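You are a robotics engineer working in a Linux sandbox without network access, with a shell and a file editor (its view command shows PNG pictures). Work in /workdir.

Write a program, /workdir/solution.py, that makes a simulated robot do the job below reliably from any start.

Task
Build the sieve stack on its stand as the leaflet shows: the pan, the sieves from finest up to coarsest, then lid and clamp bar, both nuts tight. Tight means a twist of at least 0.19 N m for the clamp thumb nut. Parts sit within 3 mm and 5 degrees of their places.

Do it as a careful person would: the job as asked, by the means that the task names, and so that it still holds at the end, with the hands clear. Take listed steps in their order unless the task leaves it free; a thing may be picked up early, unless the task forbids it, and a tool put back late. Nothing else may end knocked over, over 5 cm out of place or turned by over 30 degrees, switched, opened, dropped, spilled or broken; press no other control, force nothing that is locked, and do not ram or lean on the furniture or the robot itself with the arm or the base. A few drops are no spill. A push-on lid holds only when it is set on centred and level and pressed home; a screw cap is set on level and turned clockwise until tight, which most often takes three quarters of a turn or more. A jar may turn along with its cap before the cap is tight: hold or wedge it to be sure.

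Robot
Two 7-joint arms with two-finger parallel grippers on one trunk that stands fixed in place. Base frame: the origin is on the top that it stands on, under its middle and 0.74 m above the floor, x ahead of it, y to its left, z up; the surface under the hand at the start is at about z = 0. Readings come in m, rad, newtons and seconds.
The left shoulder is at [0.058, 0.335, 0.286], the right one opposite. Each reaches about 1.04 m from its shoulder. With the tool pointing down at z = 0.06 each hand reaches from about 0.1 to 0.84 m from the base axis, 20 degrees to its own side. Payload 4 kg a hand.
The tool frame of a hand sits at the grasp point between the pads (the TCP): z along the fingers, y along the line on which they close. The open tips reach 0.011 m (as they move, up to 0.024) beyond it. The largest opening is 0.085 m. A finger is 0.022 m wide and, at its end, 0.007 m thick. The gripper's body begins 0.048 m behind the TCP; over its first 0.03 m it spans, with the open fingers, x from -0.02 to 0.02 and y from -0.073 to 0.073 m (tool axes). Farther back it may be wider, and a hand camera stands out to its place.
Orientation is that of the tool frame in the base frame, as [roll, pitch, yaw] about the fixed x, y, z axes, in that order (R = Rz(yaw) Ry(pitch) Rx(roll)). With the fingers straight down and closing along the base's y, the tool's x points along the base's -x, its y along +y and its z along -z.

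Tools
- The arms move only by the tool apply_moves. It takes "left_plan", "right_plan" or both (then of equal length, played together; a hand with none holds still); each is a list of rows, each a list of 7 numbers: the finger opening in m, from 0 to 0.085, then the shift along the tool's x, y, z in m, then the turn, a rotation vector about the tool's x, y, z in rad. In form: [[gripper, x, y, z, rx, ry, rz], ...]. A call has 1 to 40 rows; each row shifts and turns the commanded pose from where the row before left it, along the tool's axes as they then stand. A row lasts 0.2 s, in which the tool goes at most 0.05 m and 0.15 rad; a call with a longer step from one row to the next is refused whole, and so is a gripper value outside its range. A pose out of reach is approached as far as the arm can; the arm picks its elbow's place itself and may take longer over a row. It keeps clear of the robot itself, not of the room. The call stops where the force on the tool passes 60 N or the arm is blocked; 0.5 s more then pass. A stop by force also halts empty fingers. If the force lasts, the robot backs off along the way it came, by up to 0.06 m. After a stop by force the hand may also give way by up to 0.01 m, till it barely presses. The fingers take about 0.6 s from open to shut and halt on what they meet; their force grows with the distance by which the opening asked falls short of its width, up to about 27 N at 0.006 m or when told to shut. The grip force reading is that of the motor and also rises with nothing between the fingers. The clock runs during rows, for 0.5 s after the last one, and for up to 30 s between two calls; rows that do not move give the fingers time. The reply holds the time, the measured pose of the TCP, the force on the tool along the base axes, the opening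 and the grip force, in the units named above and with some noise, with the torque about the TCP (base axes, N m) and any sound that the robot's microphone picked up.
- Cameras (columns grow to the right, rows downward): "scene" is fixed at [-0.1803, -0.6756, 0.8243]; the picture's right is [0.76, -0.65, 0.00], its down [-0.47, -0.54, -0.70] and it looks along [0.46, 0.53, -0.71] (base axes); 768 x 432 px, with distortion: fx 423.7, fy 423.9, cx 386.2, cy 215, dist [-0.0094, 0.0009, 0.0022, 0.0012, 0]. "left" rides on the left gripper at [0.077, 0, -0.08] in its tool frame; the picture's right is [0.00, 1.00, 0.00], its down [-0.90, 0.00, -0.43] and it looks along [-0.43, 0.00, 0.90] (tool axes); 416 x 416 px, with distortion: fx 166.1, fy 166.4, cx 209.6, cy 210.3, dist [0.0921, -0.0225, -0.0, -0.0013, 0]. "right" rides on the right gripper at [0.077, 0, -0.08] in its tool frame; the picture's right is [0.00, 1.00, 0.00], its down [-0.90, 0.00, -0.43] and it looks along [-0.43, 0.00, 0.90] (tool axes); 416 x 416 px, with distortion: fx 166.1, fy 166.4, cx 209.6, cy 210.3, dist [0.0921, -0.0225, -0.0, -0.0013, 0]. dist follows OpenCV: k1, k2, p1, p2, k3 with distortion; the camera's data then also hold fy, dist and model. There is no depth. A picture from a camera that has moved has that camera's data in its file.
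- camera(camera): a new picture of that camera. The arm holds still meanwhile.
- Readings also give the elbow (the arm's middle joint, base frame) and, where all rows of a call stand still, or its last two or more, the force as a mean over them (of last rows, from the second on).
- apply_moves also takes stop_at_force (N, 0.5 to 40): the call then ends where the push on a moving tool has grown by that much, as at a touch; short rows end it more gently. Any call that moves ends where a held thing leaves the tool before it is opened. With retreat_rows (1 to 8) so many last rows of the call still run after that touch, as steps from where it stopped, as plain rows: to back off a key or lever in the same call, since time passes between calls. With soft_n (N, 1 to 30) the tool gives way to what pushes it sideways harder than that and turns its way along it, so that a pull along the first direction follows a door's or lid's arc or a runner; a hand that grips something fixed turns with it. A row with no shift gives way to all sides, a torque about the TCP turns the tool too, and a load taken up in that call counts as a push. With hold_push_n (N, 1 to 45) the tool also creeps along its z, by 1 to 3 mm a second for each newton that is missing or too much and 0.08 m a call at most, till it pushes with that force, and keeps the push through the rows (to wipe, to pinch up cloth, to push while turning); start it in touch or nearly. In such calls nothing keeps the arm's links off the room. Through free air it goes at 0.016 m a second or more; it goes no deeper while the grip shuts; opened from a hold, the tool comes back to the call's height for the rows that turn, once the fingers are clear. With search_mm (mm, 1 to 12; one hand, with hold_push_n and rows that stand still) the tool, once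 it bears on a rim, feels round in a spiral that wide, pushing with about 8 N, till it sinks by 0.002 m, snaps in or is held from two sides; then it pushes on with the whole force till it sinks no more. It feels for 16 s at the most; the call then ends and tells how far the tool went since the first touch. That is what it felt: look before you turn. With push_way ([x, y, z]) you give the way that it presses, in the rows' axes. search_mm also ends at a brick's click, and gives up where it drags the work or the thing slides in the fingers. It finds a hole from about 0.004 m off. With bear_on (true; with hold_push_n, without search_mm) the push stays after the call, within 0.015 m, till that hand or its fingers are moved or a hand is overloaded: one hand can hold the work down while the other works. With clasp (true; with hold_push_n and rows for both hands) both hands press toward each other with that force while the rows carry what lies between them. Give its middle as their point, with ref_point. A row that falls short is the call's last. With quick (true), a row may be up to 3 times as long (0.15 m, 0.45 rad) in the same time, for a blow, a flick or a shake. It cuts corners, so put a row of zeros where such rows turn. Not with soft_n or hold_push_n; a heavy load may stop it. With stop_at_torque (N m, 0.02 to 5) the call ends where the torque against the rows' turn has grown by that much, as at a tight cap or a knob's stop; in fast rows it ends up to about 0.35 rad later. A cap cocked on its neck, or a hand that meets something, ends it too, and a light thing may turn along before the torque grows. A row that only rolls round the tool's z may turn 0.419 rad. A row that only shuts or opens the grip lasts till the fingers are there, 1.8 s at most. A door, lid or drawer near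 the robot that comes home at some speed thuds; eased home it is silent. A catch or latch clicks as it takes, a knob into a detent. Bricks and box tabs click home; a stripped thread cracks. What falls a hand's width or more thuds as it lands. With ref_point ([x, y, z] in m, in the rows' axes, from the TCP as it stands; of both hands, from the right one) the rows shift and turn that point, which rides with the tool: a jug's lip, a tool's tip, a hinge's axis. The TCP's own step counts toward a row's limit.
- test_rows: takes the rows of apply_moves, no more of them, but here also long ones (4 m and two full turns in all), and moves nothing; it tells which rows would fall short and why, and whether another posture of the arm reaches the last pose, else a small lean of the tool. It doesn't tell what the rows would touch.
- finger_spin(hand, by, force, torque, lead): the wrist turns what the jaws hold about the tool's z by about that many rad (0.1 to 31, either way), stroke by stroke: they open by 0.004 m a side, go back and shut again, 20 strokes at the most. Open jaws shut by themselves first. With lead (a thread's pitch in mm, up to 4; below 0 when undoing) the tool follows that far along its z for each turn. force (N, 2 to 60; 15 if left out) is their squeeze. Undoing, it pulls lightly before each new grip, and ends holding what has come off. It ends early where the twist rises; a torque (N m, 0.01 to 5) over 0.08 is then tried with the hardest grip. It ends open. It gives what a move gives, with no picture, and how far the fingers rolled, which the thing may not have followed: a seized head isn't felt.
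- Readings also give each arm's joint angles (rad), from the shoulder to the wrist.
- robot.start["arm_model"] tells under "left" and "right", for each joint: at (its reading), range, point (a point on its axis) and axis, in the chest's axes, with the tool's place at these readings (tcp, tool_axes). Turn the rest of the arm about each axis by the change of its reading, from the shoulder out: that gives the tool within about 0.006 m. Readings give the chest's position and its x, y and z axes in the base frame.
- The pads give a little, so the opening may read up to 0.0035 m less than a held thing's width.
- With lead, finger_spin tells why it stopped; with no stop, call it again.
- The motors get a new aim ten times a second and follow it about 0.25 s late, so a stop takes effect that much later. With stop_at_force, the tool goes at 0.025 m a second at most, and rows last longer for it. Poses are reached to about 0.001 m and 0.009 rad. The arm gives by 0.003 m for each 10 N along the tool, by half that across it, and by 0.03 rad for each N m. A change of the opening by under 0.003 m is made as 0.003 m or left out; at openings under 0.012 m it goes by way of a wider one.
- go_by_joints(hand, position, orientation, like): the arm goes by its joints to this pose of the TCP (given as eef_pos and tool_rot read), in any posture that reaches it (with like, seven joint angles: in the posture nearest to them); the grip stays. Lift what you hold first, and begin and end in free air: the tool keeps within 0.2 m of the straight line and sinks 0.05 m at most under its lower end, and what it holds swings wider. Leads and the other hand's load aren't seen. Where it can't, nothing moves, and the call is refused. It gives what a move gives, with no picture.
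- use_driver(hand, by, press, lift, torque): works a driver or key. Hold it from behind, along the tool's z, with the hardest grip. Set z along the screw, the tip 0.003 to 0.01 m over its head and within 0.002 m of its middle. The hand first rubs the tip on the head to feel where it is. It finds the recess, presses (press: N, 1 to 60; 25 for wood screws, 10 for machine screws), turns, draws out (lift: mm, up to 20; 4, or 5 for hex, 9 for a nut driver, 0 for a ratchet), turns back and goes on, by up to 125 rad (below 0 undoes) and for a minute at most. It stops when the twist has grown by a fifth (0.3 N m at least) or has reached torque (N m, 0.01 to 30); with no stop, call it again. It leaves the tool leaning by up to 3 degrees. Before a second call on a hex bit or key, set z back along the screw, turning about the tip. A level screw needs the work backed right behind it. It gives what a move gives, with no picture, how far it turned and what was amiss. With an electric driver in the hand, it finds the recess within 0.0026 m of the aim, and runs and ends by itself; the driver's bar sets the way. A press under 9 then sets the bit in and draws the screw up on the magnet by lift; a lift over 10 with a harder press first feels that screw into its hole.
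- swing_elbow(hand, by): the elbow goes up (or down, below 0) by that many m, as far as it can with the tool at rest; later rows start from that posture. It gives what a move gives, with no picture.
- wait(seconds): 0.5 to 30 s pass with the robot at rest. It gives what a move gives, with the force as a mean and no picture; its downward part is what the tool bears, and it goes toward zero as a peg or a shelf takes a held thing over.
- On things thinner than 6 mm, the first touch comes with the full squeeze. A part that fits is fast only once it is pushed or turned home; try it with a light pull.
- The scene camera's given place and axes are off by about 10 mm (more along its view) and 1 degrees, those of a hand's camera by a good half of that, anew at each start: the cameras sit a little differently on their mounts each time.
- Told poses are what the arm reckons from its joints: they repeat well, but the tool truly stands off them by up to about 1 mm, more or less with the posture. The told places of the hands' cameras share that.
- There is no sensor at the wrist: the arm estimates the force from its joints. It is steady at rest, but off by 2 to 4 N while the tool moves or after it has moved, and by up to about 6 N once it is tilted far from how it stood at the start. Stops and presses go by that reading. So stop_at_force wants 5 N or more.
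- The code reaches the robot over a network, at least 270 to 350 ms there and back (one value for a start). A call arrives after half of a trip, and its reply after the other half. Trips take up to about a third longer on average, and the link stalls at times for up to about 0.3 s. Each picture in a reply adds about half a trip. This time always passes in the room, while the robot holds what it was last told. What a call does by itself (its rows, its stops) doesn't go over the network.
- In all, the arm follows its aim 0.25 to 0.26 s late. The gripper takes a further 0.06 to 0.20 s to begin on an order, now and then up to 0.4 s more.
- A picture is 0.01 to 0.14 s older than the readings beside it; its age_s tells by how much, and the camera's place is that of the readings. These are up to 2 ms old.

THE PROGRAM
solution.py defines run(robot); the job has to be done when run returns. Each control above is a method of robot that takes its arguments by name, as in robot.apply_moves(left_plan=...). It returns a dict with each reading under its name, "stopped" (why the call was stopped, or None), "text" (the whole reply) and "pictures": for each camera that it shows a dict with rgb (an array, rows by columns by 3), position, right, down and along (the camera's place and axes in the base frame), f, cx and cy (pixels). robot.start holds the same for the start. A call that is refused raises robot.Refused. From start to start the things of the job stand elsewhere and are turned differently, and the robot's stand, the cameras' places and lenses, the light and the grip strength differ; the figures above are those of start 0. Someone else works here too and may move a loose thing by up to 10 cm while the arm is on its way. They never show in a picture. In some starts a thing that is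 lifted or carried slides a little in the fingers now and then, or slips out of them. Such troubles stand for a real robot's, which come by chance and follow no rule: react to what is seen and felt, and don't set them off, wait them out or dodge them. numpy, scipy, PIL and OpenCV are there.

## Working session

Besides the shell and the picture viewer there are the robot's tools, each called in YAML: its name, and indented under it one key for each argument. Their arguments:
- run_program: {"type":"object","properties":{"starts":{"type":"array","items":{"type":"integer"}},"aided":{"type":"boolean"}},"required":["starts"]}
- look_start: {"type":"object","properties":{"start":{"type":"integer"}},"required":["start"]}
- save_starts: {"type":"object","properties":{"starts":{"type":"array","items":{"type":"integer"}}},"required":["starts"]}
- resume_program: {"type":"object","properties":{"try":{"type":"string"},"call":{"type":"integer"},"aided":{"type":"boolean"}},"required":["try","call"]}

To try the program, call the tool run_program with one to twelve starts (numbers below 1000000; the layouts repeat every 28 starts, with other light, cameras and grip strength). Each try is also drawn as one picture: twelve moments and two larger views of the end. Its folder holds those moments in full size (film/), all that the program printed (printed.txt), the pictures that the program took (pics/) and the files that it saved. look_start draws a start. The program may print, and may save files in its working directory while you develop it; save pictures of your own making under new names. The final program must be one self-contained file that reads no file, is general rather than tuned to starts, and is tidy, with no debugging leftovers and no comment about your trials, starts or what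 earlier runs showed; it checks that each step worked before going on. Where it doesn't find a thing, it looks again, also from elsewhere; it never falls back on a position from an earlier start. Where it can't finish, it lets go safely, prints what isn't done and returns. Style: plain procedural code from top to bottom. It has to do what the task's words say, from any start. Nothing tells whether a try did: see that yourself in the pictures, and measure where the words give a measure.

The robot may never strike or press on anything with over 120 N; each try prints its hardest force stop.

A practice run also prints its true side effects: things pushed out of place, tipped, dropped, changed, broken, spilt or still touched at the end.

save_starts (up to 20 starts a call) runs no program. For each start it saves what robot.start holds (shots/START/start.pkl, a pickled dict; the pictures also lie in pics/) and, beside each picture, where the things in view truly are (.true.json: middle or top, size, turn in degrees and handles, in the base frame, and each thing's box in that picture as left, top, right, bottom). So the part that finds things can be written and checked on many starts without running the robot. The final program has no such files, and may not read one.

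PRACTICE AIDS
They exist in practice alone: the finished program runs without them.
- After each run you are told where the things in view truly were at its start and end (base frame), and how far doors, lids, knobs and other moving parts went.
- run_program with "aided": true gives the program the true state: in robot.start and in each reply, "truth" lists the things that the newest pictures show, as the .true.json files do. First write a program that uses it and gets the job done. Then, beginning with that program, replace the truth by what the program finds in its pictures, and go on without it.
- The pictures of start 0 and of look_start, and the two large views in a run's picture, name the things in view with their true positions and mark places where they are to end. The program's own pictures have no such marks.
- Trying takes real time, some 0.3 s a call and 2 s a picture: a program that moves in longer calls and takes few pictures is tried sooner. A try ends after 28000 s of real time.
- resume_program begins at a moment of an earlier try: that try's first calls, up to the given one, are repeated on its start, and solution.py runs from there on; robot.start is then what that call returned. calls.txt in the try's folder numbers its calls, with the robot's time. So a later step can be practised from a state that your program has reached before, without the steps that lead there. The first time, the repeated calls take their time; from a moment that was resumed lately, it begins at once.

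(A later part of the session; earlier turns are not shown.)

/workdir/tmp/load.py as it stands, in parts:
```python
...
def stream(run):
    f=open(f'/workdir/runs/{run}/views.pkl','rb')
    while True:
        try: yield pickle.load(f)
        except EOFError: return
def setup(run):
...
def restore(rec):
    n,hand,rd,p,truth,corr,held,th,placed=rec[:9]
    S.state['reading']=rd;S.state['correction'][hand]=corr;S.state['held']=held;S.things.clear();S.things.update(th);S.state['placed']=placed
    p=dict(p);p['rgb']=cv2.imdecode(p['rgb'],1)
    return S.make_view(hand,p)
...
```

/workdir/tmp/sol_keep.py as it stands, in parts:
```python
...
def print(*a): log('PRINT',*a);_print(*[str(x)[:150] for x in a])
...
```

run_program:
  starts: [48,49,51,29,35,55,50,37]
  aided: true

```text
start 48: the program ran to its end; ended at 1635 s after 725 calls; force stops 0; side effects: none; picture: runs/027_start48/film.png
truly, at the start (base frame, m): sieve stand middle [0.421, 0.016, 0.117], turned 81.0 degrees; receiver pan middle [0.385, -0.495, 0.014], turned -154.0 degrees; small test sieve middle [0.25, 0.178, 0.014], turned -90.0 degrees; small test sieve middle [0.427, -0.345, 0.014], turned -88.0 degrees; small test sieve middle [0.229, 0.372, 0.014], turned -29.0 degrees; small test sieve middle [0.117, -0.158, 0.014], turned 95.0 degrees; small test sieve middle [0.418, 0.384, 0.014], turned 98.0 degrees; small test sieve middle [0.274, -0.287, 0.014], turned 165.0 degrees; small test sieve middle [0.473, 0.223, 0.014], turned -18.0 degrees; small test sieve middle [0.413, -0.191, 0.014], turned 1.0 degrees; sieve lid middle [0.348, 0.53, 0.016], turned -109.0 degrees; clamp bar middle [0.293, -0.004, 0.006], turned -94.0 degrees; clamp thumb nut middle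 [0.111, 0.138, 0.008], turned 151.0 degrees; clamp thumb nut middle [0.14, -0.051, 0.008], turned -175.0 degrees; leaflet middle [0.641, -0.339, 0.133], turned -87.0 degrees
truly, at the end (base frame, m): sieve stand middle [0.421, 0.016, 0.117], turned 81.0 degrees; receiver pan middle [0.421, 0.017, 0.027], turned -27.0 degrees; small test sieve middle [0.423, 0.017, 0.047], turned -95.0 degrees; small test sieve middle [0.422, 0.017, 0.067], turned -4.0 degrees; small test sieve middle [0.422, 0.016, 0.087], turned 9.0 degrees; small test sieve middle [0.422, 0.016, 0.107], turned 83.0 degrees; small test sieve middle [0.422, 0.016, 0.127], turned -14.0 degrees; small test sieve middle [0.422, 0.016, 0.147], turned 150.0 degrees; small test sieve middle [0.422, 0.017, 0.167], turned -78.0 degrees; small test sieve middle [0.422, 0.017, 0.187], turned -1.0 degrees; sieve lid middle [0.421, 0.017, 0.209], turned -88.0 degrees; clamp bar middle [0.421, 0.016, 0.208], turned 81.0 degrees; clamp thumb nut middle [0.435, 0.103, 0.222], turned -56.0 degrees; clamp thumb nut middle [0.407, -0.071, 0.222], turned -177.0 degrees
The stack is built and both nuts are tight.

start 49: the program ran to its end; ended at 1584 s after 799 calls; force stops 0; side effects: none; picture: runs/027_start49/film.png
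truly, at the start (base frame, m): sieve stand middle [0.481, 0.025, 0.117], turned -173.0 degrees; receiver pan middle [0.233, -0.476, 0.014], turned 48.0 degrees; small test sieve middle [0.385, -0.335, 0.014], turned -96.0 degrees; small test sieve middle [0.226, 0.31, 0.014], turned -17.0 degrees; small test sieve middle [0.254, -0.204, 0.014], turned -91.0 degrees; small test sieve middle [0.557, 0.299, 0.014], turned 167.0 degrees; small test sieve middle [0.25, -0.33, 0.014], turned -90.0 degrees; small test sieve middle [0.366, 0.207, 0.014], turned -88.0 degrees; small test sieve middle [0.395, -0.203, 0.014], turned -91.0 degrees; sieve lid middle [0.25, 0.504, 0.016], turned 105.0 degrees; clamp bar middle [0.311, -0.004, 0.006], turned -88.0 degrees; clamp thumb nut middle [0.158, -0.195, 0.008], turned 97.0 degrees; clamp thumb nut middle [0.161, -0.093, 0.008], turned 30.0 degrees; leaflet middle [0.578, -0.329, 0.133], turned -87.0 degrees
truly, at the end (base frame, m): sieve stand middle [0.481, 0.025, 0.117], turned -173.0 degrees; receiver pan middle [0.48, 0.025, 0.027], turned 10.0 degrees; small test sieve middle [0.481, 0.024, 0.047], turned 166.0 degrees; small test sieve middle [0.481, 0.024, 0.067], turned -70.0 degrees; small test sieve middle [0.482, 0.025, 0.087], turned -82.0 degrees; small test sieve middle [0.482, 0.024, 0.107], turned 126.0 degrees; small test sieve middle [0.482, 0.025, 0.127], turned -174.0 degrees; small test sieve middle [0.482, 0.024, 0.147], turned -38.0 degrees; small test sieve middle [0.483, 0.024, 0.167], turned -59.0 degrees; small test sieve middle [0.483, 0.024, 0.187], turned -47.0 degrees; sieve lid middle [0.482, 0.024, 0.209], turned 38.0 degrees; clamp bar middle [0.482, 0.025, 0.208], turned 8.0 degrees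; clamp thumb nut middle [0.394, 0.014, 0.222], turned 33.0 degrees; clamp thumb nut middle [0.569, 0.036, 0.222], turned -91.0 degrees
The stack is built and both nuts are tight.

start 51: the program ran to its end; ended at 1585 s after 744 calls; force stops 0; side effects: none; picture: runs/027_start51/film.png
truly, at the start (base frame, m): sieve stand middle [0.426, -0.006, 0.117], turned -93.0 degrees; receiver pan middle [0.193, -0.497, 0.014], turned 59.0 degrees; small test sieve middle [0.253, 0.181, 0.014], turned -93.0 degrees; small test sieve middle [0.416, -0.483, 0.014], turned 172.0 degrees; small test sieve middle [0.231, 0.321, 0.014], turned -98.0 degrees; small test sieve middle [0.249, -0.201, 0.014], turned -86.0 degrees; small test sieve middle [0.511, 0.366, 0.014], turned 21.0 degrees; small test sieve middle [0.24, -0.342, 0.014], turned -97.0 degrees; small test sieve middle [0.489, 0.194, 0.014], turned -106.0 degrees; small test sieve middle [0.406, -0.318, 0.014], turned 59.0 degrees; sieve lid middle [0.337, 0.501, 0.016], turned 88.0 degrees; clamp bar middle [0.275, -0.008, 0.006], turned -86.0 degrees; clamp thumb nut middle [0.206, 0.0, 0.008], turned 130.0 degrees; clamp thumb nut middle [0.129, -0.029, 0.008], turned 48.0 degrees; leaflet middle [0.62, -0.216, 0.133], turned -88.0 degrees
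truly, at the end (base frame, m): sieve stand middle [0.426, -0.006, 0.117], turned -93.0 degrees; receiver pan middle [0.426, -0.006, 0.027], turned -69.0 degrees; small test sieve middle [0.426, -0.006, 0.047], turned -69.0 degrees; small test sieve middle [0.427, -0.006, 0.067], turned -120.0 degrees; small test sieve middle [0.426, -0.006, 0.087], turned 165.0 degrees; small test sieve middle [0.426, -0.006, 0.107], turned 58.0 degrees; small test sieve middle [0.425, -0.006, 0.127], turned -81.0 degrees; small test sieve middle [0.426, -0.006, 0.147], turned 5.0 degrees; small test sieve middle [0.426, -0.007, 0.167], turned 154.0 degrees; small test sieve middle [0.426, -0.006, 0.187], turned 125.0 degrees; sieve lid middle [0.426, -0.006, 0.209], turned 11.0 degrees; clamp bar middle [0.426, -0.006, 0.208], turned -92.0 degrees; clamp thumb nut middle [0.421, -0.094, 0.222], turned 54.0 degrees; clamp thumb nut middle [0.43, 0.082, 0.222], turned -111.0 degrees
the black isn't where it was seen; trying again
The stack is built and both nuts are tight.

start 29: the program ran to its end; ended at 1608 s after 753 calls; force stops 0; side effects: none; picture: runs/027_start29/film.png
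truly, at the start (base frame, m): sieve stand middle [0.336, 0.114, 0.117], turned 89.0 degrees; receiver pan middle [0.861, 0.034, 0.014], turned 156.0 degrees; small test sieve middle [0.216, -0.106, 0.014], turned 60.0 degrees; small test sieve middle [0.714, 0.079, 0.014], turned -1.0 degrees; small test sieve middle [-0.003, -0.149, 0.014], turned -9.0 degrees; small test sieve middle [0.525, -0.153, 0.014], turned 2.0 degrees; small test sieve middle [0.013, 0.166, 0.014], turned -20.0 degrees; small test sieve middle [0.676, -0.191, 0.014], turned 3.0 degrees; small test sieve middle [0.188, 0.096, 0.014], turned 0.0 degrees; small test sieve middle [0.522, 0.07, 0.014], turned -13.0 degrees; sieve lid middle [-0.157, -0.075, 0.016], turned -76.0 degrees; clamp bar middle [0.337, -0.152, 0.006], turned 83.0 degrees; clamp thumb nut middle [0.434, -0.105, 0.008], turned -34.0 degrees; clamp thumb nut middle [0.184, -0.268, 0.008], turned -28.0 degrees; leaflet middle [0.675, 0.287, 0.133], turned -9.0 degrees
truly, at the end (base frame, m): sieve stand middle [0.336, 0.114, 0.117], turned 89.0 degrees; receiver pan middle [0.336, 0.113, 0.027], turned -119.0 degrees; small test sieve middle [0.335, 0.114, 0.047], turned 17.0 degrees; small test sieve middle [0.335, 0.114, 0.067], turned -28.0 degrees; small test sieve middle [0.335, 0.114, 0.087], turned -14.0 degrees; small test sieve middle [0.335, 0.113, 0.107], turned -48.0 degrees; small test sieve middle [0.336, 0.114, 0.127], turned -2.0 degrees; small test sieve middle [0.336, 0.114, 0.147], turned 69.0 degrees; small test sieve middle [0.336, 0.114, 0.167], turned -8.0 degrees; small test sieve middle [0.336, 0.114, 0.187], turned 22.0 degrees; sieve lid middle [0.335, 0.114, 0.209], turned -108.0 degrees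; clamp bar middle [0.336, 0.115, 0.208], turned 89.0 degrees; clamp thumb nut middle [0.337, 0.202, 0.222], turned -176.0 degrees; clamp thumb nut middle [0.334, 0.026, 0.222], turned -163.0 degrees
The stack is built and both nuts are tight.

start 35: the program ran to its end; ended at 1823 s after 770 calls; force stops 0; side effects: none; picture: runs/027_start35/film.png
truly, at the start (base frame, m): sieve stand middle [0.361, 0.076, 0.117], turned 4.0 degrees; receiver pan middle [0.83, -0.121, 0.014], turned -116.0 degrees; small test sieve middle [0.206, -0.099, 0.014], turned -8.0 degrees; small test sieve middle [0.705, 0.048, 0.014], turned 7.0 degrees; small test sieve middle [0.045, -0.138, 0.014], turned -12.0 degrees; small test sieve middle [0.528, -0.22, 0.014], turned -161.0 degrees; small test sieve middle [0.025, 0.171, 0.014], turned -122.0 degrees; small test sieve middle [0.68, -0.091, 0.014], turned -9.0 degrees; small test sieve middle [0.175, 0.06, 0.014], turned 5.0 degrees; small test sieve middle [0.553, 0.067, 0.014], turned 7.0 degrees; sieve lid middle [-0.136, -0.072, 0.016], turned 17.0 degrees; clamp bar middle [0.455, -0.055, 0.006], turned 3.0 degrees; clamp thumb nut middle [0.304, -0.292, 0.008], turned 53.0 degrees; clamp thumb nut middle [0.363, -0.275, 0.008], turned -73.0 degrees; leaflet middle [0.648, 0.289, 0.133], turned -6.0 degrees
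truly, at the end (base frame, m): sieve stand middle [0.361, 0.076, 0.117], turned 4.0 degrees; receiver pan middle [0.36, 0.075, 0.027], turned -86.0 degrees; small test sieve middle [0.361, 0.076, 0.047], turned 71.0 degrees; small test sieve middle [0.361, 0.076, 0.067], turned 58.0 degrees; small test sieve middle [0.36, 0.076, 0.087], turned 94.0 degrees; small test sieve middle [0.361, 0.075, 0.107], turned -64.0 degrees; small test sieve middle [0.361, 0.076, 0.127], turned 172.0 degrees; small test sieve middle [0.36, 0.076, 0.147], turned -12.0 degrees; small test sieve middle [0.361, 0.076, 0.167], turned 33.0 degrees; small test sieve middle [0.36, 0.076, 0.187], turned 5.0 degrees; sieve lid middle [0.36, 0.076, 0.209], turned 156.0 degrees; clamp bar middle [0.36, 0.076, 0.208], turned 4.0 degrees; clamp thumb nut middle [0.273, 0.071, 0.222], turned -28.0 degrees; clamp thumb nut middle [0.448, 0.082, 0.222], turned -145.0 degrees
the purple slipped out of the fingers; trying again
the purple slipped out of the fingers; trying again
The stack is built and both nuts are tight.

start 55: the program ran to its end; ended at 1660 s after 749 calls; force stops 0; side effects: none; picture: runs/027_start55/film.png
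truly, at the start (base frame, m): sieve stand middle [0.353, 0.069, 0.117], turned -3.0 degrees; receiver pan middle [0.836, -0.153, 0.014], turned 54.0 degrees; small test sieve middle [0.172, -0.1, 0.014], turned 0.0 degrees; small test sieve middle [0.689, 0.102, 0.014], turned -85.0 degrees; small test sieve middle [0.045, -0.137, 0.014], turned -3.0 degrees; small test sieve middle [0.531, -0.162, 0.014], turned 19.0 degrees; small test sieve middle [0.116, 0.178, 0.014], turned -104.0 degrees; small test sieve middle [0.673, -0.156, 0.014], turned -5.0 degrees; small test sieve middle [0.149, 0.032, 0.014], turned 1.0 degrees; small test sieve middle [0.544, 0.022, 0.014], turned -5.0 degrees; sieve lid middle [-0.141, 0.034, 0.016], turned 94.0 degrees; clamp bar middle [0.353, -0.044, 0.006], turned 0.0 degrees; clamp thumb nut middle [0.393, -0.155, 0.008], turned 122.0 degrees; clamp thumb nut middle [0.282, -0.144, 0.008], turned -102.0 degrees; leaflet middle [0.648, 0.299, 0.133], turned -2.0 degrees
truly, at the end (base frame, m): sieve stand middle [0.353, 0.069, 0.117], turned -3.0 degrees; receiver pan middle [0.353, 0.069, 0.027], turned 175.0 degrees; small test sieve middle [0.353, 0.07, 0.047], turned -104.0 degrees; small test sieve middle [0.353, 0.069, 0.067], turned 164.0 degrees; small test sieve middle [0.353, 0.07, 0.087], turned 97.0 degrees; small test sieve middle [0.354, 0.069, 0.107], turned 79.0 degrees; small test sieve middle [0.354, 0.07, 0.127], turned 166.0 degrees; small test sieve middle [0.353, 0.07, 0.147], turned 0.0 degrees; small test sieve middle [0.354, 0.07, 0.167], turned -129.0 degrees; small test sieve middle [0.354, 0.07, 0.187], turned -15.0 degrees; sieve lid middle [0.353, 0.07, 0.209], turned -74.0 degrees; clamp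 bar middle [0.353, 0.07, 0.208], turned -3.0 degrees; clamp thumb nut middle [0.441, 0.064, 0.222], turned -33.0 degrees; clamp thumb nut middle [0.265, 0.074, 0.222], turned 168.0 degrees
The stack is built and both nuts are tight.

start 50: the program ran to its end; ended at 1899 s after 869 calls; force stops 0; side effects: none; picture: runs/027_start50/film.png
truly, at the start (base frame, m): sieve stand middle [0.462, 0.042, 0.117], turned 1.0 degrees; receiver pan middle [0.933, 0.024, 0.014], turned -133.0 degrees; small test sieve middle [0.36, -0.208, 0.014], turned 34.0 degrees; small test sieve middle [0.775, 0.021, 0.014], turned 0.0 degrees; small test sieve middle [0.163, -0.131, 0.014], turned -21.0 degrees; small test sieve middle [0.641, -0.15, 0.014], turned -21.0 degrees; small test sieve middle [0.175, 0.201, 0.014], turned -130.0 degrees; small test sieve middle [0.82, -0.187, 0.014], turned 172.0 degrees; small test sieve middle [0.234, 0.024, 0.014], turned 0.0 degrees; small test sieve middle [0.644, 0.006, 0.014], turned -4.0 degrees; sieve lid middle [0.005, -0.151, 0.016], turned 103.0 degrees; clamp bar middle [0.446, -0.068, 0.006], turned 0.0 degrees; clamp thumb nut middle [0.519, -0.161, 0.008], turned -47.0 degrees; clamp thumb nut middle [0.516, -0.223, 0.008], turned 164.0 degrees; leaflet middle [0.723, 0.307, 0.133], turned -1.0 degrees
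truly, at the end (base frame, m): sieve stand middle [0.462, 0.042, 0.117], turned 1.0 degrees; receiver pan middle [0.462, 0.043, 0.027], turned 171.0 degrees; small test sieve middle [0.462, 0.043, 0.047], turned -23.0 degrees; small test sieve middle [0.462, 0.042, 0.067], turned 15.0 degrees; small test sieve middle [0.462, 0.043, 0.087], turned -156.0 degrees; small test sieve middle [0.462, 0.043, 0.107], turned -47.0 degrees; small test sieve middle [0.462, 0.043, 0.127], turned 144.0 degrees; small test sieve middle [0.462, 0.043, 0.147], turned -136.0 degrees; small test sieve middle [0.461, 0.043, 0.167], turned -49.0 degrees; small test sieve middle [0.462, 0.044, 0.187], turned 5.0 degrees; sieve lid middle [0.462, 0.043, 0.209], turned -179.0 degrees; clamp bar middle [0.462, 0.043, 0.208], turned 1.0 degrees; clamp thumb nut middle [0.374, 0.041, 0.222], turned 167.0 degrees; clamp thumb nut middle [0.55, 0.044, 0.222], turned 74.0 degrees
the bar sticks on the rods; trying again
The stack is built and both nuts are tight.

start 37: the program ran to its end; ended at 1515 s after 706 calls; force stops 0; side effects: none; picture: runs/027_start37/film.png
truly, at the start (base frame, m): sieve stand middle [0.393, -0.019, 0.117], turned -91.0 degrees; receiver pan middle [0.358, -0.498, 0.014], turned 171.0 degrees; small test sieve middle [0.25, 0.178, 0.014], turned -90.0 degrees; small test sieve middle [0.387, -0.356, 0.014], turned -99.0 degrees; small test sieve middle [0.222, 0.319, 0.014], turned -107.0 degrees; small test sieve middle [0.147, -0.079, 0.014], turned 98.0 degrees; small test sieve middle [0.474, 0.321, 0.014], turned 178.0 degrees; small test sieve middle [0.177, -0.265, 0.014], turned -3.0 degrees; small test sieve middle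 [0.396, 0.189, 0.014], turned -93.0 degrees; small test sieve middle [0.365, -0.214, 0.014], turned -103.0 degrees; sieve lid middle [0.421, 0.485, 0.016], turned -97.0 degrees; clamp bar middle [0.283, -0.017, 0.006], turned -89.0 degrees; clamp thumb nut middle [0.142, 0.022, 0.008], turned -15.0 degrees; clamp thumb nut middle [0.21, 0.016, 0.008], turned -18.0 degrees; leaflet middle [0.61, -0.285, 0.133], turned -95.0 degrees
truly, at the end (base frame, m): sieve stand middle [0.393, -0.019, 0.117], turned -91.0 degrees; small test sieve middle [0.393, -0.019, 0.047], turned -71.0 degrees; small test sieve middle [0.393, -0.018, 0.067], turned -157.0 degrees; small test sieve middle [0.393, -0.019, 0.087], turned -91.0 degrees; small test sieve middle [0.393, -0.018, 0.107], turned 55.0 degrees; small test sieve middle [0.393, -0.018, 0.127], turned 98.0 degrees; small test sieve middle [0.393, -0.018, 0.147], turned 3.0 degrees; small test sieve middle [0.393, -0.018, 0.167], turned -147.0 degrees; small test sieve middle [0.393, -0.018, 0.187], turned -96.0 degrees; sieve lid middle [0.392, -0.018, 0.209], turned -173.0 degrees; clamp bar middle [0.392, -0.018, 0.208], turned 89.0 degrees; clamp thumb nut middle [0.395, 0.069, 0.222], turned 169.0 degrees
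The stack is built and both nuts are tight.
```

```bash
cd /workdir/tmp; cat c3.py | head -20; python c3.py 027_start48 027_start49 027_start51 027_start29 027_start35 027_start55 027_start50 027_start37 2>&1 | head -30
```

```text
from load import *
import glob,os
for run in sys.argv[1:]:
    last={}
    for rec in stream(run):
        T=rec[4] or [];st=[t for t in T if t['name'].endswith('stand')]
        if st: stand=np.array(st[0]['centre'][:2])
        if len(rec[8])<11: continue
        for t in T:
            if t['name'].split()[-1] in('sieve','pan','lid','bar'): last[t['name'][-3:]+str(round(t['centre'][2]/.02-.35))]=(t['centre'][2],np.array(t['centre'][:2])-stand)
    v=sorted(last.values(),key=lambda x:x[0]);print(run[4:],' '.join(f"{1000*d[0]:+.0f}{1000*d[1]:+.0f}" for z,d in v),'max %.1f'%max(1000*S.norm(d) for z,d in v))
start48 +0+1 +2+1 +1+1 +1+0 +1+0 +1+0 +1+0 +1+1 +1+1 +0+0 +0+1 max 2.2
start49 -1+0 +0-1 +0-1 +1+0 +1-1 +1+0 +1-1 +2-1 +2-1 +1+0 +1-1 max 2.2
start51 +0+0 +0+0 +1+0 +0+0 +0+0 -1+0 +0+0 +0-1 +0+0 +0+0 +0+0 max 1.0
start29 +0-1 -1+0 -1+0 -1+0 -1-1 +0+0 +0+0 +0+0 +0+0 +0+1 -1+0 max 1.4
start35 -1-1 +0+0 +0+0 -1+0 +0-1 +0+0 -1+0 +0+0 -1+0 -1+0 -1+0 max 1.4
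start55 +0+0 +0+1 +0+0 +0+1 +1+0 +1+1 +0+1 +1+1 +1+1 +0+1 +0+1 max 1.4
start50 +0+1 +0+1 +0+0 +0+1 +0+1 +0+1 +0+1 -1+1 +0+2 +0+1 +0+1 max 2.0
start37 -1+0 +0+0 +0+1 +0+0 +0+1 +0+1 +0+1 +0+1 +0+1 -1+1 -1+1 max 1.4
```

```bash
cd /workdir; n=$(grep -n "bar sticks" runs/027_start50/log.txt | head -1 | cut -d: -f1); sed -n "$((n-32)),$((n+45))p" runs/027_start50/log.txt | cut -c1-190
```

```text
  783.2 #461    grip m 0.98 err [0.7 0.1 0.4] tilt 0
  784.8 #463    grip m 0.98 err [ 0.3  0.5 -0.2] tilt 0
  784.8 #463 line_up [-0.56 -0.14  0.83] [ 0.0038 -0.0019  0.0064] F [ 0.4 -0.5 -1.4] cpu 0.3
  788.0 #464    touch
  788.0 #464 lower True at [0.4612 0.0431 0.1938] - aim [-0.7 -0.5  7.8] F [ 1.  -0.5  2. ] cpu 0.0
  788.0 #465    grip m 0.98 err [ 0.4  0.2 -0.2] tilt 0
  788.0 #466    grip m 0.98 err [ 0.4  0.2 -0.2] tilt 0
  790.1 #468    grip m 0.97 err [ 0.4 -0.   0.1] tilt 0
  791.6 #470    grip m 0.98 err [ 0.1 -0.4  0.3] tilt 0
  793.1 #472    grip m 0.98 err [ 0.3  0.3 -0.3] tilt 1
  793.1 #472 line_up [0.48 0.19 0.4 ] [0.0059 0.0057 0.0007] F [-1.8  0.7 -1.6] cpu 0.3
  794.9 #474    fit check_seat lid d [0.6 0.2 0.3] r [0.003 0.005 0.013] m 0.98 seen 0.77 err [0.4 0.4 0.3] tilt 0
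  796.9 #475 install DONE lid cpu 1.7
  799.8 #477    fit find_top lid d [-0.2  0.4  0. ] r [0. 0. 0.] m 0.79 seen 1.00 err [0.1 0.8 0. ] tilt 0
  801.9 #479    fit find_rod rod d [0.  0.1 0. ] r [0. 0. 0.] m 0.96 seen 1.00 err [0.7 1.4 0. ] tilt 0
  804.7 #481    fit find_rod rod d [-0.4  0.2  0. ] r [0. 0. 0.] m 0.96 seen 1.00 err [0.3 1.2 0. ] tilt 0
  804.7 #481 measure_stand left [0.4625 0.0433 0.    ] -3.1254 cpu 0.2
  804.7 #481 centre_lid [0.54 0.5  0.  ] cpu 0.2
  812.6 #485    fit track bar d [ 0.  -0.5  0. ] r [ 0.  0. -0.] m 0.99 seen 0.89 err [ 0.2  0.2 -0. ] tilt 0
  815.9 #487    fit track bar d [0.2 0.2 0. ] r [ 0.     0.    -0.001] m 0.99 seen 0.76 err [ 0.4  0.5 -0. ] tilt 0
  821.6 #491    fit take_hold bar d [0.5 0.  0. ] r [0. 0. 0.] m 0.97 seen 0.53 err [-0.   0.1  0. ] tilt 0
  821.6 #491    grip m 0.97 err [-0.   0.1  0. ] tilt 0
  823.6 #492 pick_up bar left hold 0 lean 0.6 w 0.036 off [-0.0077 -0.      0.0274] q [ 1.1   0.69  0.    1.85  1.1   0.6  -2.03] cpu 0.3
  828.2 #495    grip m 0.86 err [0.3 0.3 0.3] tilt 0
  829.9 #497 SLID bar [ 1.6 -0.3 -3.2] [ 0.018 -0.032  0.012] m 0.87 0.96 err [-0.5  0.4  3.2] tilt 0
  831.4 #499    grip m 0.97 err [-0.3  0.8  3.5] tilt 2
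  831.4 #499 line_up [-0.12  0.23 -0.47] [0.     0.0011 0.0026] F [ 2.3 -0.3 -3.5] cpu 0.2
  834.7 #500 lower False at [0.4624 0.0431 0.2205] - aim [-0.4 -0.5  0.5] F [ 1.8 -0.6 -2.6] cpu 0.0
  834.7 #501    grip m 0.84 err [-0.6  0.2  2.9] tilt 2
  838.0 #502    touch
  838.0 #502 lower True at [0.4626 0.0424 0.207 ] - aim [ 0.2 -0.7 11. ] F [ 2.6  0.6 -0.4] cpu 0.0
  838.0 #503    grip m 0.73 err [-0.5  0.6  4.1] tilt 1
  838.0 #503 install RAISED the bar sticks on the rods
  838.0 #503 PRINT the bar sticks on the rods; trying again
  846.9 #507 SLID bar [-0.8 -0.1  1. ] [ 0.005 -0.024  0.004] m 0.70 0.90 err [ 0.2 -0.3  2.3] tilt 2
  850.1 #508 lower False at [0.3391 0.2391 0.0302] - aim [-0.9 -0.9  0.2] F [ 0.1 -1.7 -3.9] cpu 0.0
  853.2 #509    touch
  853.2 #509 lower True at [0.3407 0.2404 0.0029] - aim [ 0.7  0.4 10.9] F [ 0.8 -0.2 -3.2] cpu 0.0
  855.9 #511 put_back  cpu 0.4
  870.2 #517 find_again bar [0.3401 0.2421 0.    ] cpu 0.5
  873.7 #519    fit find_top lid d [0.1 0.2 0. ] r [0. 0. 0.] m 0.96 seen 1.00 err [0.1 1.  0. ] tilt 0
  875.8 #521    fit find_rod rod d [ 0.3 -0.1  0. ] r [0. 0. 0.] m 0.96 seen 1.00 err [0.8 1.3 0. ] tilt 0
  878.5 #523    fit find_rod rod d [ 0.3 -0.1  0. ] r [0. 0. 0.] m 0.94 seen 1.00 err [0.9 1.1 0. ] tilt 0
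  878.5 #523 measure_stand left [0.4628 0.0432 0.    ] -3.1257 cpu 0.2
  881.5 #526    fit track lid d [ 0.2 -0.3  0. ] r [0. 0. 0.] m 0.91 seen 0.95 err [0.4 0.7 0. ] tilt 0
  884.7 #528    fit track lid d [-0.2 -0.3  0. ] r [0. 0. 0.] m 0.92 seen 0.79 err [0.1 0.4 0. ] tilt 0
  889.6 #532    fit take_hold lid d [0.3 0.  0. ] r [0. 0. 0.] m 0.96 seen 0.73 err [0.4 0.5 0. ] tilt 0
  889.6 #532    grip m 0.96 err [0.4 0.5 0. ] tilt 0
  889.6 #533    grip m 0.96 err [ 0.4  0.5 -0. ] tilt 0
  891.7 #535    grip m 0.97 err [ 0.9 -0.3  0. ] tilt 0
  893.4 #537    grip m 0.97 err [ 0.6  0.8 -0.1] tilt 0
  894.9 #539    grip m 0.97 err [ 0.1  0.  -0.6] tilt 0
  894.9 #539 line_up [-0.7  -0.19 -0.1 ] [-0.0002 -0.      0.0082] F [ 0.7 -0.2 -1.3] cpu 0.3
  896.6 #541    fit check_seat lid d [-0.6 -0.1 -0. ] r [0.006 0.004 0.005] m 0.97 seen 0.77 err [ 0.3 -0.  -0. ] tilt 0
  900.2 #544    fit find_top lid d [-0.6  0.3  0. ] r [0. 0. 0.] m 0.96 seen 1.00 err [-0.4  0.3  0. ] tilt 0
  902.4 #546    fit find_rod rod d [ 0.  -0.1  0. ] r [0. 0. 0.] m 0.97 seen 1.00 err [0.8 1.2 0. ] tilt 0
  905.0 #548    fit find_rod rod d [ 0.3 -0.1  0. ] r [0. 0. 0.] m 0.95 seen 1.00 err [1.1 0.9 0. ] tilt 0
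  905.0 #548 measure_stand left [0.463  0.0431 0.    ] -3.1256 cpu 0.2
  907.9 #551    fit track lid d [ 0.5 -0.1  0. ] r [0. 0. 0.] m 0.94 seen 0.94 err [0.2 0.2 0. ] tilt 0
  911.1 #553    fit track lid d [ 0.2 -0.2  0. ] r [0. 0. 0.] m 0.94 seen 0.79 err [0.3 0.1 0. ] tilt 0
  916.5 #557    fit take_hold lid d [0. 0. 0.] r [0. 0. 0.] m 0.96 seen 0.74 err [0.4 0.3 0. ] tilt 0
  916.5 #557    grip m 0.96 err [0.4 0.3 0. ] tilt 0
  916.5 #558    grip m 0.95 err [ 0.4  0.3 -0. ] tilt 0
  918.6 #560    grip m 0.96 err [0.1 0.2 0. ] tilt 0
  918.6 #560 line_up [ 0.1   0.11 -0.5 ] [-0.0006 -0.     -0.0005] F [ 0.4 -0.2 -1.7] cpu 0.1
  920.5 #562    fit check_seat lid d [ 0.1  0.  -0. ] r [ 0.003  0.005 -0.021] m 0.96 seen 0.77 err [ 0.2  0.1 -0. ] tilt 0
  924.1 #565    fit find_top lid d [-0.2  0.2  0. ] r [0. 0. 0.] m 0.97 seen 1.00 err [-0.   0.3  0. ] tilt 0
  926.2 #567    fit find_rod rod d [0.2 0.3 0. ] r [0. 0. 0.] m 0.95 seen 1.00 err [1.1 1.5 0. ] tilt 0
  928.8 #569    fit find_rod rod d [-0.3  0.1  0. ] r [0. 0. 0.] m 0.94 seen 1.00 err [0.7 1.  0. ] tilt 0
  928.8 #569 measure_stand left [0.4629 0.0432 0.    ] -3.1270 cpu 0.2
  928.8 #569 centre_lid [0.03 0.07 0.  ] cpu 2.1
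  938.5 #574    fit track bar d [ 0.8 -1.2  0. ] r [ 0.     0.    -0.004] m 0.98 seen 1.00 err [-0.1 -0.1  0. ] tilt 0
  941.7 #576    fit track bar d [0.1 0.1 0. ] r [0.    0.    0.001] m 0.98 seen 1.00 err [-0.  0.  0.] tilt 0
  946.8 #580    fit take_hold bar d [-0.1 -0.2  0. ] r [0. 0. 0.] m 0.92 seen 0.78 err [ 0.  -0.2  0. ] tilt 0
  946.8 #580    grip m 0.92 err [ 0.  -0.2  0. ] tilt 0
  948.7 #581 pick_up bar left hold 0 lean 0.0 w 0.036 off [-0.0003 -0.      0.0251] q [ 0.3   0.35  0.    2.3  -0.    0.49 -1.62] cpu 0.2
  955.1 #585    grip m 0.85 err [ 1.   0.1 -0.2] tilt 0
  956.6 #587    grip m 0.85 err [ 0.2 -0.2 -0.4] tilt 0
```

```bash
cd /workdir; grep -E "measure_stand|check_seat|pick_up|find_rod|find_top" runs/027_start49/log.txt | sed -E 's/^ *[0-9.]+ #//; s/ r \[[^]]*\]//; s/seen [0-9.]+//; s/ off .*//; s/ cpu.*//; s/tilt 0//' | sed -n 29,72p | cut -c1-110; grep mount_from runs/027_start49/log.txt; cd tmp; python c3.py $(cd ../runs; ls -d 017_* 018_*) 2>&1 | sed 's/ .*max/ /' | tr '\n' ';'
```

```text
235    fit find_top ring d [-0.6  0.1  0. ] m 0.94  err [-0.6  0.1 -0.5] 
237    fit find_rod rod d [ 0.  -0.2  0. ] m 0.92  err [1.2 0.  0. ] 
239    fit find_rod rod d [-0.1 -0.3  0. ] m 0.91  err [ 1.2 -0.9  0. ] 
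239 measure_stand right [0.4822 0.0246 0.    ] 0.1272
250 pick_up orange right hold 1 lean 0.0 w 0.0051
254    fit find_top ring d [ 0.4 -0.4  0. ] m 0.92  err [-0.2 -0.3 -0.5] 
268    fit check_seat ring d [-0.5  0.3  0.2] m 0.93  err [ 0.6  0.8 -0.3] 
274    fit find_top ring d [0.1 0.4 0. ] m 0.97  err [ 0.7  1.3 -0.5] 
276    fit find_rod rod d [-0.4  0.6  0. ] m 0.92  err [0.7 0.6 0. ] 
278    fit find_rod rod d [-0.1  0.2  0. ] m 0.93  err [ 1.2 -0.7  0. ] 
278 measure_stand left [0.4819 0.025  0.    ] 0.1296
289 pick_up black left hold 0 lean 0.0 w 0.0041
293    fit find_top ring d [-0.2 -0.1  0. ] m 0.97  err [ 0.5  1.2 -0.5] 
313    fit check_seat ring d [ 0.6  0.3 -0.6] m 0.83  err [ 0.3  0.3 -1.1] 
316    fit find_top ring d [0.5 0.3 0. ] m 0.68  err [ 1.   0.5 -0.5] 
318    fit find_rod rod d [0.2 0.1 0. ] m 0.90  err [1.  0.7 0. ] 
320    fit find_rod rod d [-0.2  0.   0. ] m 0.94  err [ 0.8 -0.6  0. ] 
320 measure_stand left [0.4819 0.025  0.    ] 0.1295
331 pick_up green left hold 0 lean 0.0 w 0.0051
334    fit find_top ring d [-3.2 -0.9  0. ] m 0.65  err [-2.2 -0.3 -0.5] 
336    fit find_top ring d [3.3 1.  0. ] m 0.64  err [ 1.1  0.7 -0.5] 
338    fit find_rod rod d [-2.  -0.7  0. ] m 0.87  err [-0.   0.6  0. ] 
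340    fit find_rod rod d [-1.3 -0.6  0. ] m 0.76  err [ 0.9 -0.5  0. ] 
340 measure_stand left [0.4814 0.025  0.    ] 0.1291
360    fit check_seat ring d [ 0.   0.1 -0.3] m 0.82  err [ 0.3  0.1 -0.8] 
363    fit find_top ring d [0.4 0.2 0. ] m 0.89  err [ 0.8  0.3 -0.5] 
365    fit find_rod rod d [ 0.8 -0.3  0. ] m 0.88  err [1.2 0.4 0. ] 
367    fit find_rod rod d [ 0.6 -0.2  0. ] m 0.91  err [ 1.1 -0.8  0. ] 
367 measure_stand left [0.4821 0.0248 0.    ] 0.1286
378 pick_up white left hold 0 lean 0.0 w 0.0051
383    fit find_top ring d [0.2 0.2 0. ] m 0.88  err [ 1.1  0.5 -0.5] 
401    fit check_seat ring d [ 1.  -0.1 -0.4] m 0.86  err [-0.8  0.6  0.1] 
404    fit find_top ring d [0.9 0.2 0. ] m 0.97  err [0.1 0.9 0.5] 
406    fit find_rod rod d [0.5 0.1 0. ] m 0.82  err [1.6 0.4 0. ] 
408    fit find_rod rod d [ 0.5 -0.2  0. ] m 0.86  err [ 1.7 -1.   0. ] 
408 measure_stand left [0.4826 0.0247 0.    ] 0.1302
419 pick_up red left hold 1 lean 0.0 w 0.0041
423    fit find_top ring d [-0.2 -0.   0. ] m 0.98  err [-0.2  0.9  0.5] 
435    fit check_seat ring d [ 0.3  0.2 -0.5] m 0.91  err [-0.1  0.8  0. ] 
438    fit find_top ring d [ 0.4 -0.2  0. ] m 0.94  err [0.4 0.8 0.5] 
440    fit find_rod rod d [-0.6 -0.1  0. ] m 0.93  err [0.9 0.3 0. ] 
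442    fit find_rod rod d [-0.2 -0.6  0. ] m 0.80  err [ 1.5 -1.6  0. ] 
442 measure_stand left [0.4822 0.0244 0.    ] 0.1333
454 pick_up lid left hold 0 lean 0.0 w 0.0216
  163.2 #65 mount_from 0.17 [ 0.0008  0.0005 -0.0159 -0.0018 -0.0045 -0.0069] cpu 1.0
  210.1 #85 mount_from 0.33 [-0.0027  0.0039 -0.0031  0.0034 -0.0015 -0.009 ] cpu 0.9
start10  1.0;start11  1.4;start13  1.0;start15  1.4;start16  2.2;start24  1.4;start25  1.0;start27  2.2;start30  2.2;start31  1.4;start32  1.4;start34  1.4;start36  1.0;start40  2.2;start42  2.2;start45  1.4;
```

```bash
cd /workdir; cp -r dev dev_bak6; cat dev/res3.py; cat tmp/d2.py; cd tmp; cat > f1.py <<'E'
from load import *
for rec in stream(sys.argv[1]):
    T=[t for t in rec[4] or [] if t['tilt']>3 and 'leaf' not in t['name']];h=rec[6]
    if T: print(rec[0],rec[1][0],np.round(rec[3]['position'],2),h and h['name'],[(t['name'][-4:],t['centre'],t['tilt']) for t in T])
E
python f1.py 023_start30 | cut -c1-200 | head -40
```

```text
# ---- resume helper: drop parts on each other and take pictures
RUN='018_start30'
DROPS=[('pan','red',.075,.07),('purple','white',.04,.06),('yellow','green',.09,.10),('blue','lid',.07,.08),('orange','stand',.10,.08),('bar','black',.05,.08)]
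def restore_map():
    s,th=pickle.load(open(f'/workdir/runs/{RUN}/map.pkl','rb'))
    state.update({k:(v.astype(np.float32) if k.startswith('to_') else v) for k,v in s.items()})
    things.clear();things.update(th);state['pictured']={}
    state['opening']={h:float(reading(h,'gripper_width')) for h in HANDS}
    pickle.dump(({k:(v.astype(np.float16) if k.startswith('to_') else v) for k,v in state.items() if k not in('robot','reading','looks')},things),open('map.pkl','wb'))
def drop_on(name,target,off,h):
    for k in range(3):
        try:
            picks=[w for w in pickings(name) if w['lean']==0] or pickings(name)
            for a in rng.permutation(12)*np.pi/6:
                spot=things[target]['pos']+turn(2,a)@[off,0,h]
                if prism_distance(spot*[1,1,0],prisms([name,target])).min()<.05 or map_value(state['to_table'],spot)>-.12: continue
                pairs=pair_up(picks,[w for hand in HANDS for w in approaches(hand,name,spot,ALL_ROUND,.03,[name]) if w['roomy']])
                if pairs: break
            else: log('NO DROP',name);return None
            pick,put=pairs[0];pick_up(name,pick);carry(put);move(put['hand'],*level_pose(put,spot))
            let_go();things[name]['pos'][2]=.035;rise(put['hand'],.08);state['low']=None;log('DROPPED',name,target,spot);return spot
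        except RuntimeError as e:
            log('TROUBLE',e)
            try: recover(name,False)
            except RuntimeError as e: log('TROUBLE',e)
def get_bearings():
    restore_map()
    for name,target,off,h in DROPS:
        spot=drop_on(name,target,off,h)
        if spot is None: continue
        try:
            for hand in HANDS: park(hand)
            state['looks'][:]=0
            for reach in (.13,.2):
                near=(norm(GRID-spot[:2].astype(np.float32))<reach)&(state['to_table']<0)
                look_out(near&(state['looks']<2)) or look_out(near)
            t=true_near(kind_of(name),spot*[1,1,0]+[0,0,.06]);log('LIES',name,t)
            c=np.array(t['centre']);things[name]['pos']=np.r_[c[:2],.035]
            for hand in HANDS: park(hand)
            hand,options=max(((hand,postures_over(hand,c,.13,ALL_ROUND,0,(-.3,0))) for hand in HANDS),key=lambda o:len(o[1]))
            set_fingers(hand,.024)
            for wrist in (-1.6,1.6):
                travel(hand,nearest(options,[0,0,0,0,0,0,wrist],[0,0,1,0,1,0,1]));take_picture(hand);log('CLOSE',name,true_near(kind_of(name),c))
        except (RuntimeError,ValueError) as e: log('TROUBLE',e)
def stack_up(): pass
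def clamp(): pass
from load import *
run=sys.argv[1];setup(run);ims=[];lo,hi=(int(a) for a in (sys.argv[2:4] or (0,9999)))
for rec in stream(run):
    if not lo<=rec[0]<=hi: continue
    v=restore(rec);im=v['rgb'][...,::-1].astype(np.uint8).copy();cv2.putText(im,str(rec[0]),(5,20),0,.6,(0,0,255),2);ims.append(im)
while len(ims)%4: ims.append(ims[0]*0)
cv2.imwrite('o.png',np.vstack([np.hstack(ims[i:i+4]) for i in range(0,len(ims),4)]))
20 r [ 0.43 -0.24  0.52] None [(' pan', [0.372, -0.238, 0.032], 24)]
22 r [ 0.49 -0.29  0.43] None [(' pan', [0.372, -0.238, 0.032], 24)]
27 l [ 0.42 -0.21  0.21] None [(' pan', [0.372, -0.238, 0.032], 24)]
31 l [ 0.33 -0.27  0.21] None [(' pan', [0.372, -0.238, 0.032], 24)]
37 l [0.2  0.08 0.19] None [(' pan', [0.372, -0.238, 0.032], 24)]
39 l [0.2  0.08 0.14] None [(' pan', [0.372, -0.238, 0.032], 24)]
43 l [0.2  0.08 0.12] None [(' pan', [0.372, -0.238, 0.032], 24)]
55 l [0.49 0.27 0.42] None [(' pan', [0.372, -0.238, 0.032], 24), ('ieve', [0.484, 0.274, 0.027], 17)]
57 l [0.36 0.13 0.53] None [(' pan', [0.372, -0.238, 0.032], 24), ('ieve', [0.484, 0.274, 0.027], 17)]
62 l [0.42 0.27 0.21] None [(' pan', [0.372, -0.238, 0.032], 24), ('ieve', [0.484, 0.274, 0.027], 17)]
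66 l [0.38 0.16 0.21] None [(' pan', [0.372, -0.238, 0.032], 24), ('ieve', [0.484, 0.274, 0.027], 17)]
73 r [ 0.47 -0.41  0.19] None [(' pan', [0.372, -0.238, 0.032], 24), ('ieve', [0.484, 0.274, 0.027], 17)]
75 r [ 0.47 -0.41  0.14] None [(' pan', [0.372, -0.238, 0.032], 24), ('ieve', [0.484, 0.274, 0.027], 17)]
79 r [ 0.47 -0.41  0.12] None [(' pan', [0.372, -0.238, 0.032], 24), ('ieve', [0.484, 0.274, 0.027], 17)]
89 r [ 0.46 -0.26  0.51] None [(' pan', [0.372, -0.238, 0.032], 24), ('ieve', [0.484, 0.274, 0.027], 17)]
91 r [ 0.42 -0.28  0.46] None [(' pan', [0.372, -0.238, 0.032], 24), ('ieve', [0.484, 0.274, 0.027], 17)]
98 l [ 0.36 -0.3   0.21] None [(' pan', [0.372, -0.238, 0.032], 24), ('ieve', [0.484, 0.274, 0.027], 17)]
102 l [ 0.24 -0.33  0.21] None [(' pan', [0.372, -0.238, 0.032], 24), ('ieve', [0.484, 0.274, 0.027], 17)]
109 l [0.35 0.34 0.15] None [(' pan', [0.372, -0.238, 0.032], 24), ('ieve', [0.484, 0.274, 0.027], 17)]
111 l [0.35 0.34 0.11] None [(' pan', [0.372, -0.238, 0.032], 24), ('ieve', [0.484, 0.274, 0.027], 17)]
115 l [0.35 0.34 0.08] None [(' pan', [0.372, -0.238, 0.032], 24), ('ieve', [0.484, 0.274, 0.027], 17)]
125 l [0.39 0.5  0.49] None [(' pan', [0.372, -0.238, 0.032], 24), ('ieve', [0.484, 0.274, 0.027], 17), ('ieve', [0.175, 0.454, 0.02], 8)]
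127 l [0.29 0.55 0.46] None [(' pan', [0.372, -0.238, 0.032], 24), ('ieve', [0.484, 0.274, 0.027], 17), ('ieve', [0.175, 0.454, 0.02], 8)]
135 l [ 0.3  -0.26  0.19] None [(' pan', [0.372, -0.238, 0.032], 24), ('ieve', [0.484, 0.274, 0.027], 17), ('ieve', [0.175, 0.454, 0.02], 8)]
137 l [ 0.3  -0.26  0.14] None [(' pan', [0.372, -0.238, 0.032], 24), ('ieve', [0.484, 0.274, 0.027], 17), ('ieve', [0.175, 0.454, 0.02], 8)]
141 l [ 0.3  -0.26  0.12] None [(' pan', [0.372, -0.238, 0.032], 24), ('ieve', [0.484, 0.274, 0.027], 17), ('ieve', [0.175, 0.454, 0.02], 8)]
152 r [ 0.52 -0.11  0.43] None [(' pan', [0.372, -0.238, 0.032], 24), ('ieve', [0.484, 0.274, 0.026], 17), ('ieve', [0.175, 0.454, 0.02], 8), ('ieve', [0.488, -0.062, 0.024], 14)]
155 l [ 0.42 -0.    0.55] None [(' pan', [0.372, -0.238, 0.032], 24), ('ieve', [0.484, 0.274, 0.026], 17), ('ieve', [0.175, 0.454, 0.02], 8), ('ieve', [0.488, -0.062, 0.024], 14)]
164 l [ 0.27 -0.15  0.18] None [(' pan', [0.372, -0.238, 0.032], 24), ('ieve', [0.484, 0.274, 0.026], 17), ('ieve', [0.175, 0.454, 0.02], 8), ('ieve', [0.488, -0.062, 0.024], 14)]
166 l [ 0.27 -0.15  0.13] None [(' pan', [0.372, -0.238, 0.032], 24), ('ieve', [0.484, 0.274, 0.026], 17), ('ieve', [0.175, 0.454, 0.02], 8), ('ieve', [0.488, -0.062, 0.024], 14)]
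170 l [ 0.27 -0.15  0.11] None [(' pan', [0.372, -0.238, 0.032], 24), ('ieve', [0.484, 0.274, 0.026], 17), ('ieve', [0.175, 0.454, 0.02], 8), ('ieve', [0.488, -0.062, 0.024], 14)]
182 l [0.58 0.45 0.54] None [(' pan', [0.372, -0.238, 0.032], 24), ('ieve', [0.485, 0.27, 0.023], 12), ('ieve', [0.175, 0.454, 0.02], 8), ('ieve', [0.488, -0.062, 0.024], 14), (' bar', [0.55, 0.312, 0
185 l [0.51 0.31 0.46] None [(' pan', [0.372, -0.238, 0.032], 24), ('ieve', [0.485, 0.27, 0.023], 12), ('ieve', [0.175, 0.454, 0.02], 8), ('ieve', [0.488, -0.062, 0.024], 14), (' bar', [0.55, 0.312, 0
191 l [0.55 0.36 0.21] None [(' pan', [0.372, -0.238, 0.032], 24), ('ieve', [0.485, 0.27, 0.023], 12), ('ieve', [0.175, 0.454, 0.02], 8), ('ieve', [0.488, -0.062, 0.024], 14), (' bar', [0.55, 0.312, 0
195 l [0.55 0.26 0.21] None [(' pan', [0.372, -0.238, 0.032], 24), ('ieve', [0.485, 0.27, 0.023], 12), ('ieve', [0.175, 0.454, 0.02], 8), ('ieve', [0.488, -0.062, 0.024], 14), (' bar', [0.55, 0.312, 0
```

```bash
cd /workdir/tmp; cat > f2.py <<'E'
from load import *
run=sys.argv[1];setup(run);W=[int(a) for a in sys.argv[2:]];ims=[]
for rec in stream(run):
    if rec[0] in W:
        v=restore(rec);im=v['rgb'][...,::-1].astype(np.uint8).copy();cv2.putText(im,str(rec[0]),(5,20),0,.6,(0,0,255),2);ims.append(im)
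while len(ims)%4: ims.append(ims[0]*0)
cv2.imwrite('o.png',np.vstack([np.hstack(ims[i:i+4]) for i in range(0,len(ims),4)]))
E
python f2.py 023_start30 20 27 55 62 125 152 185 191
```

```text
(no output)
```

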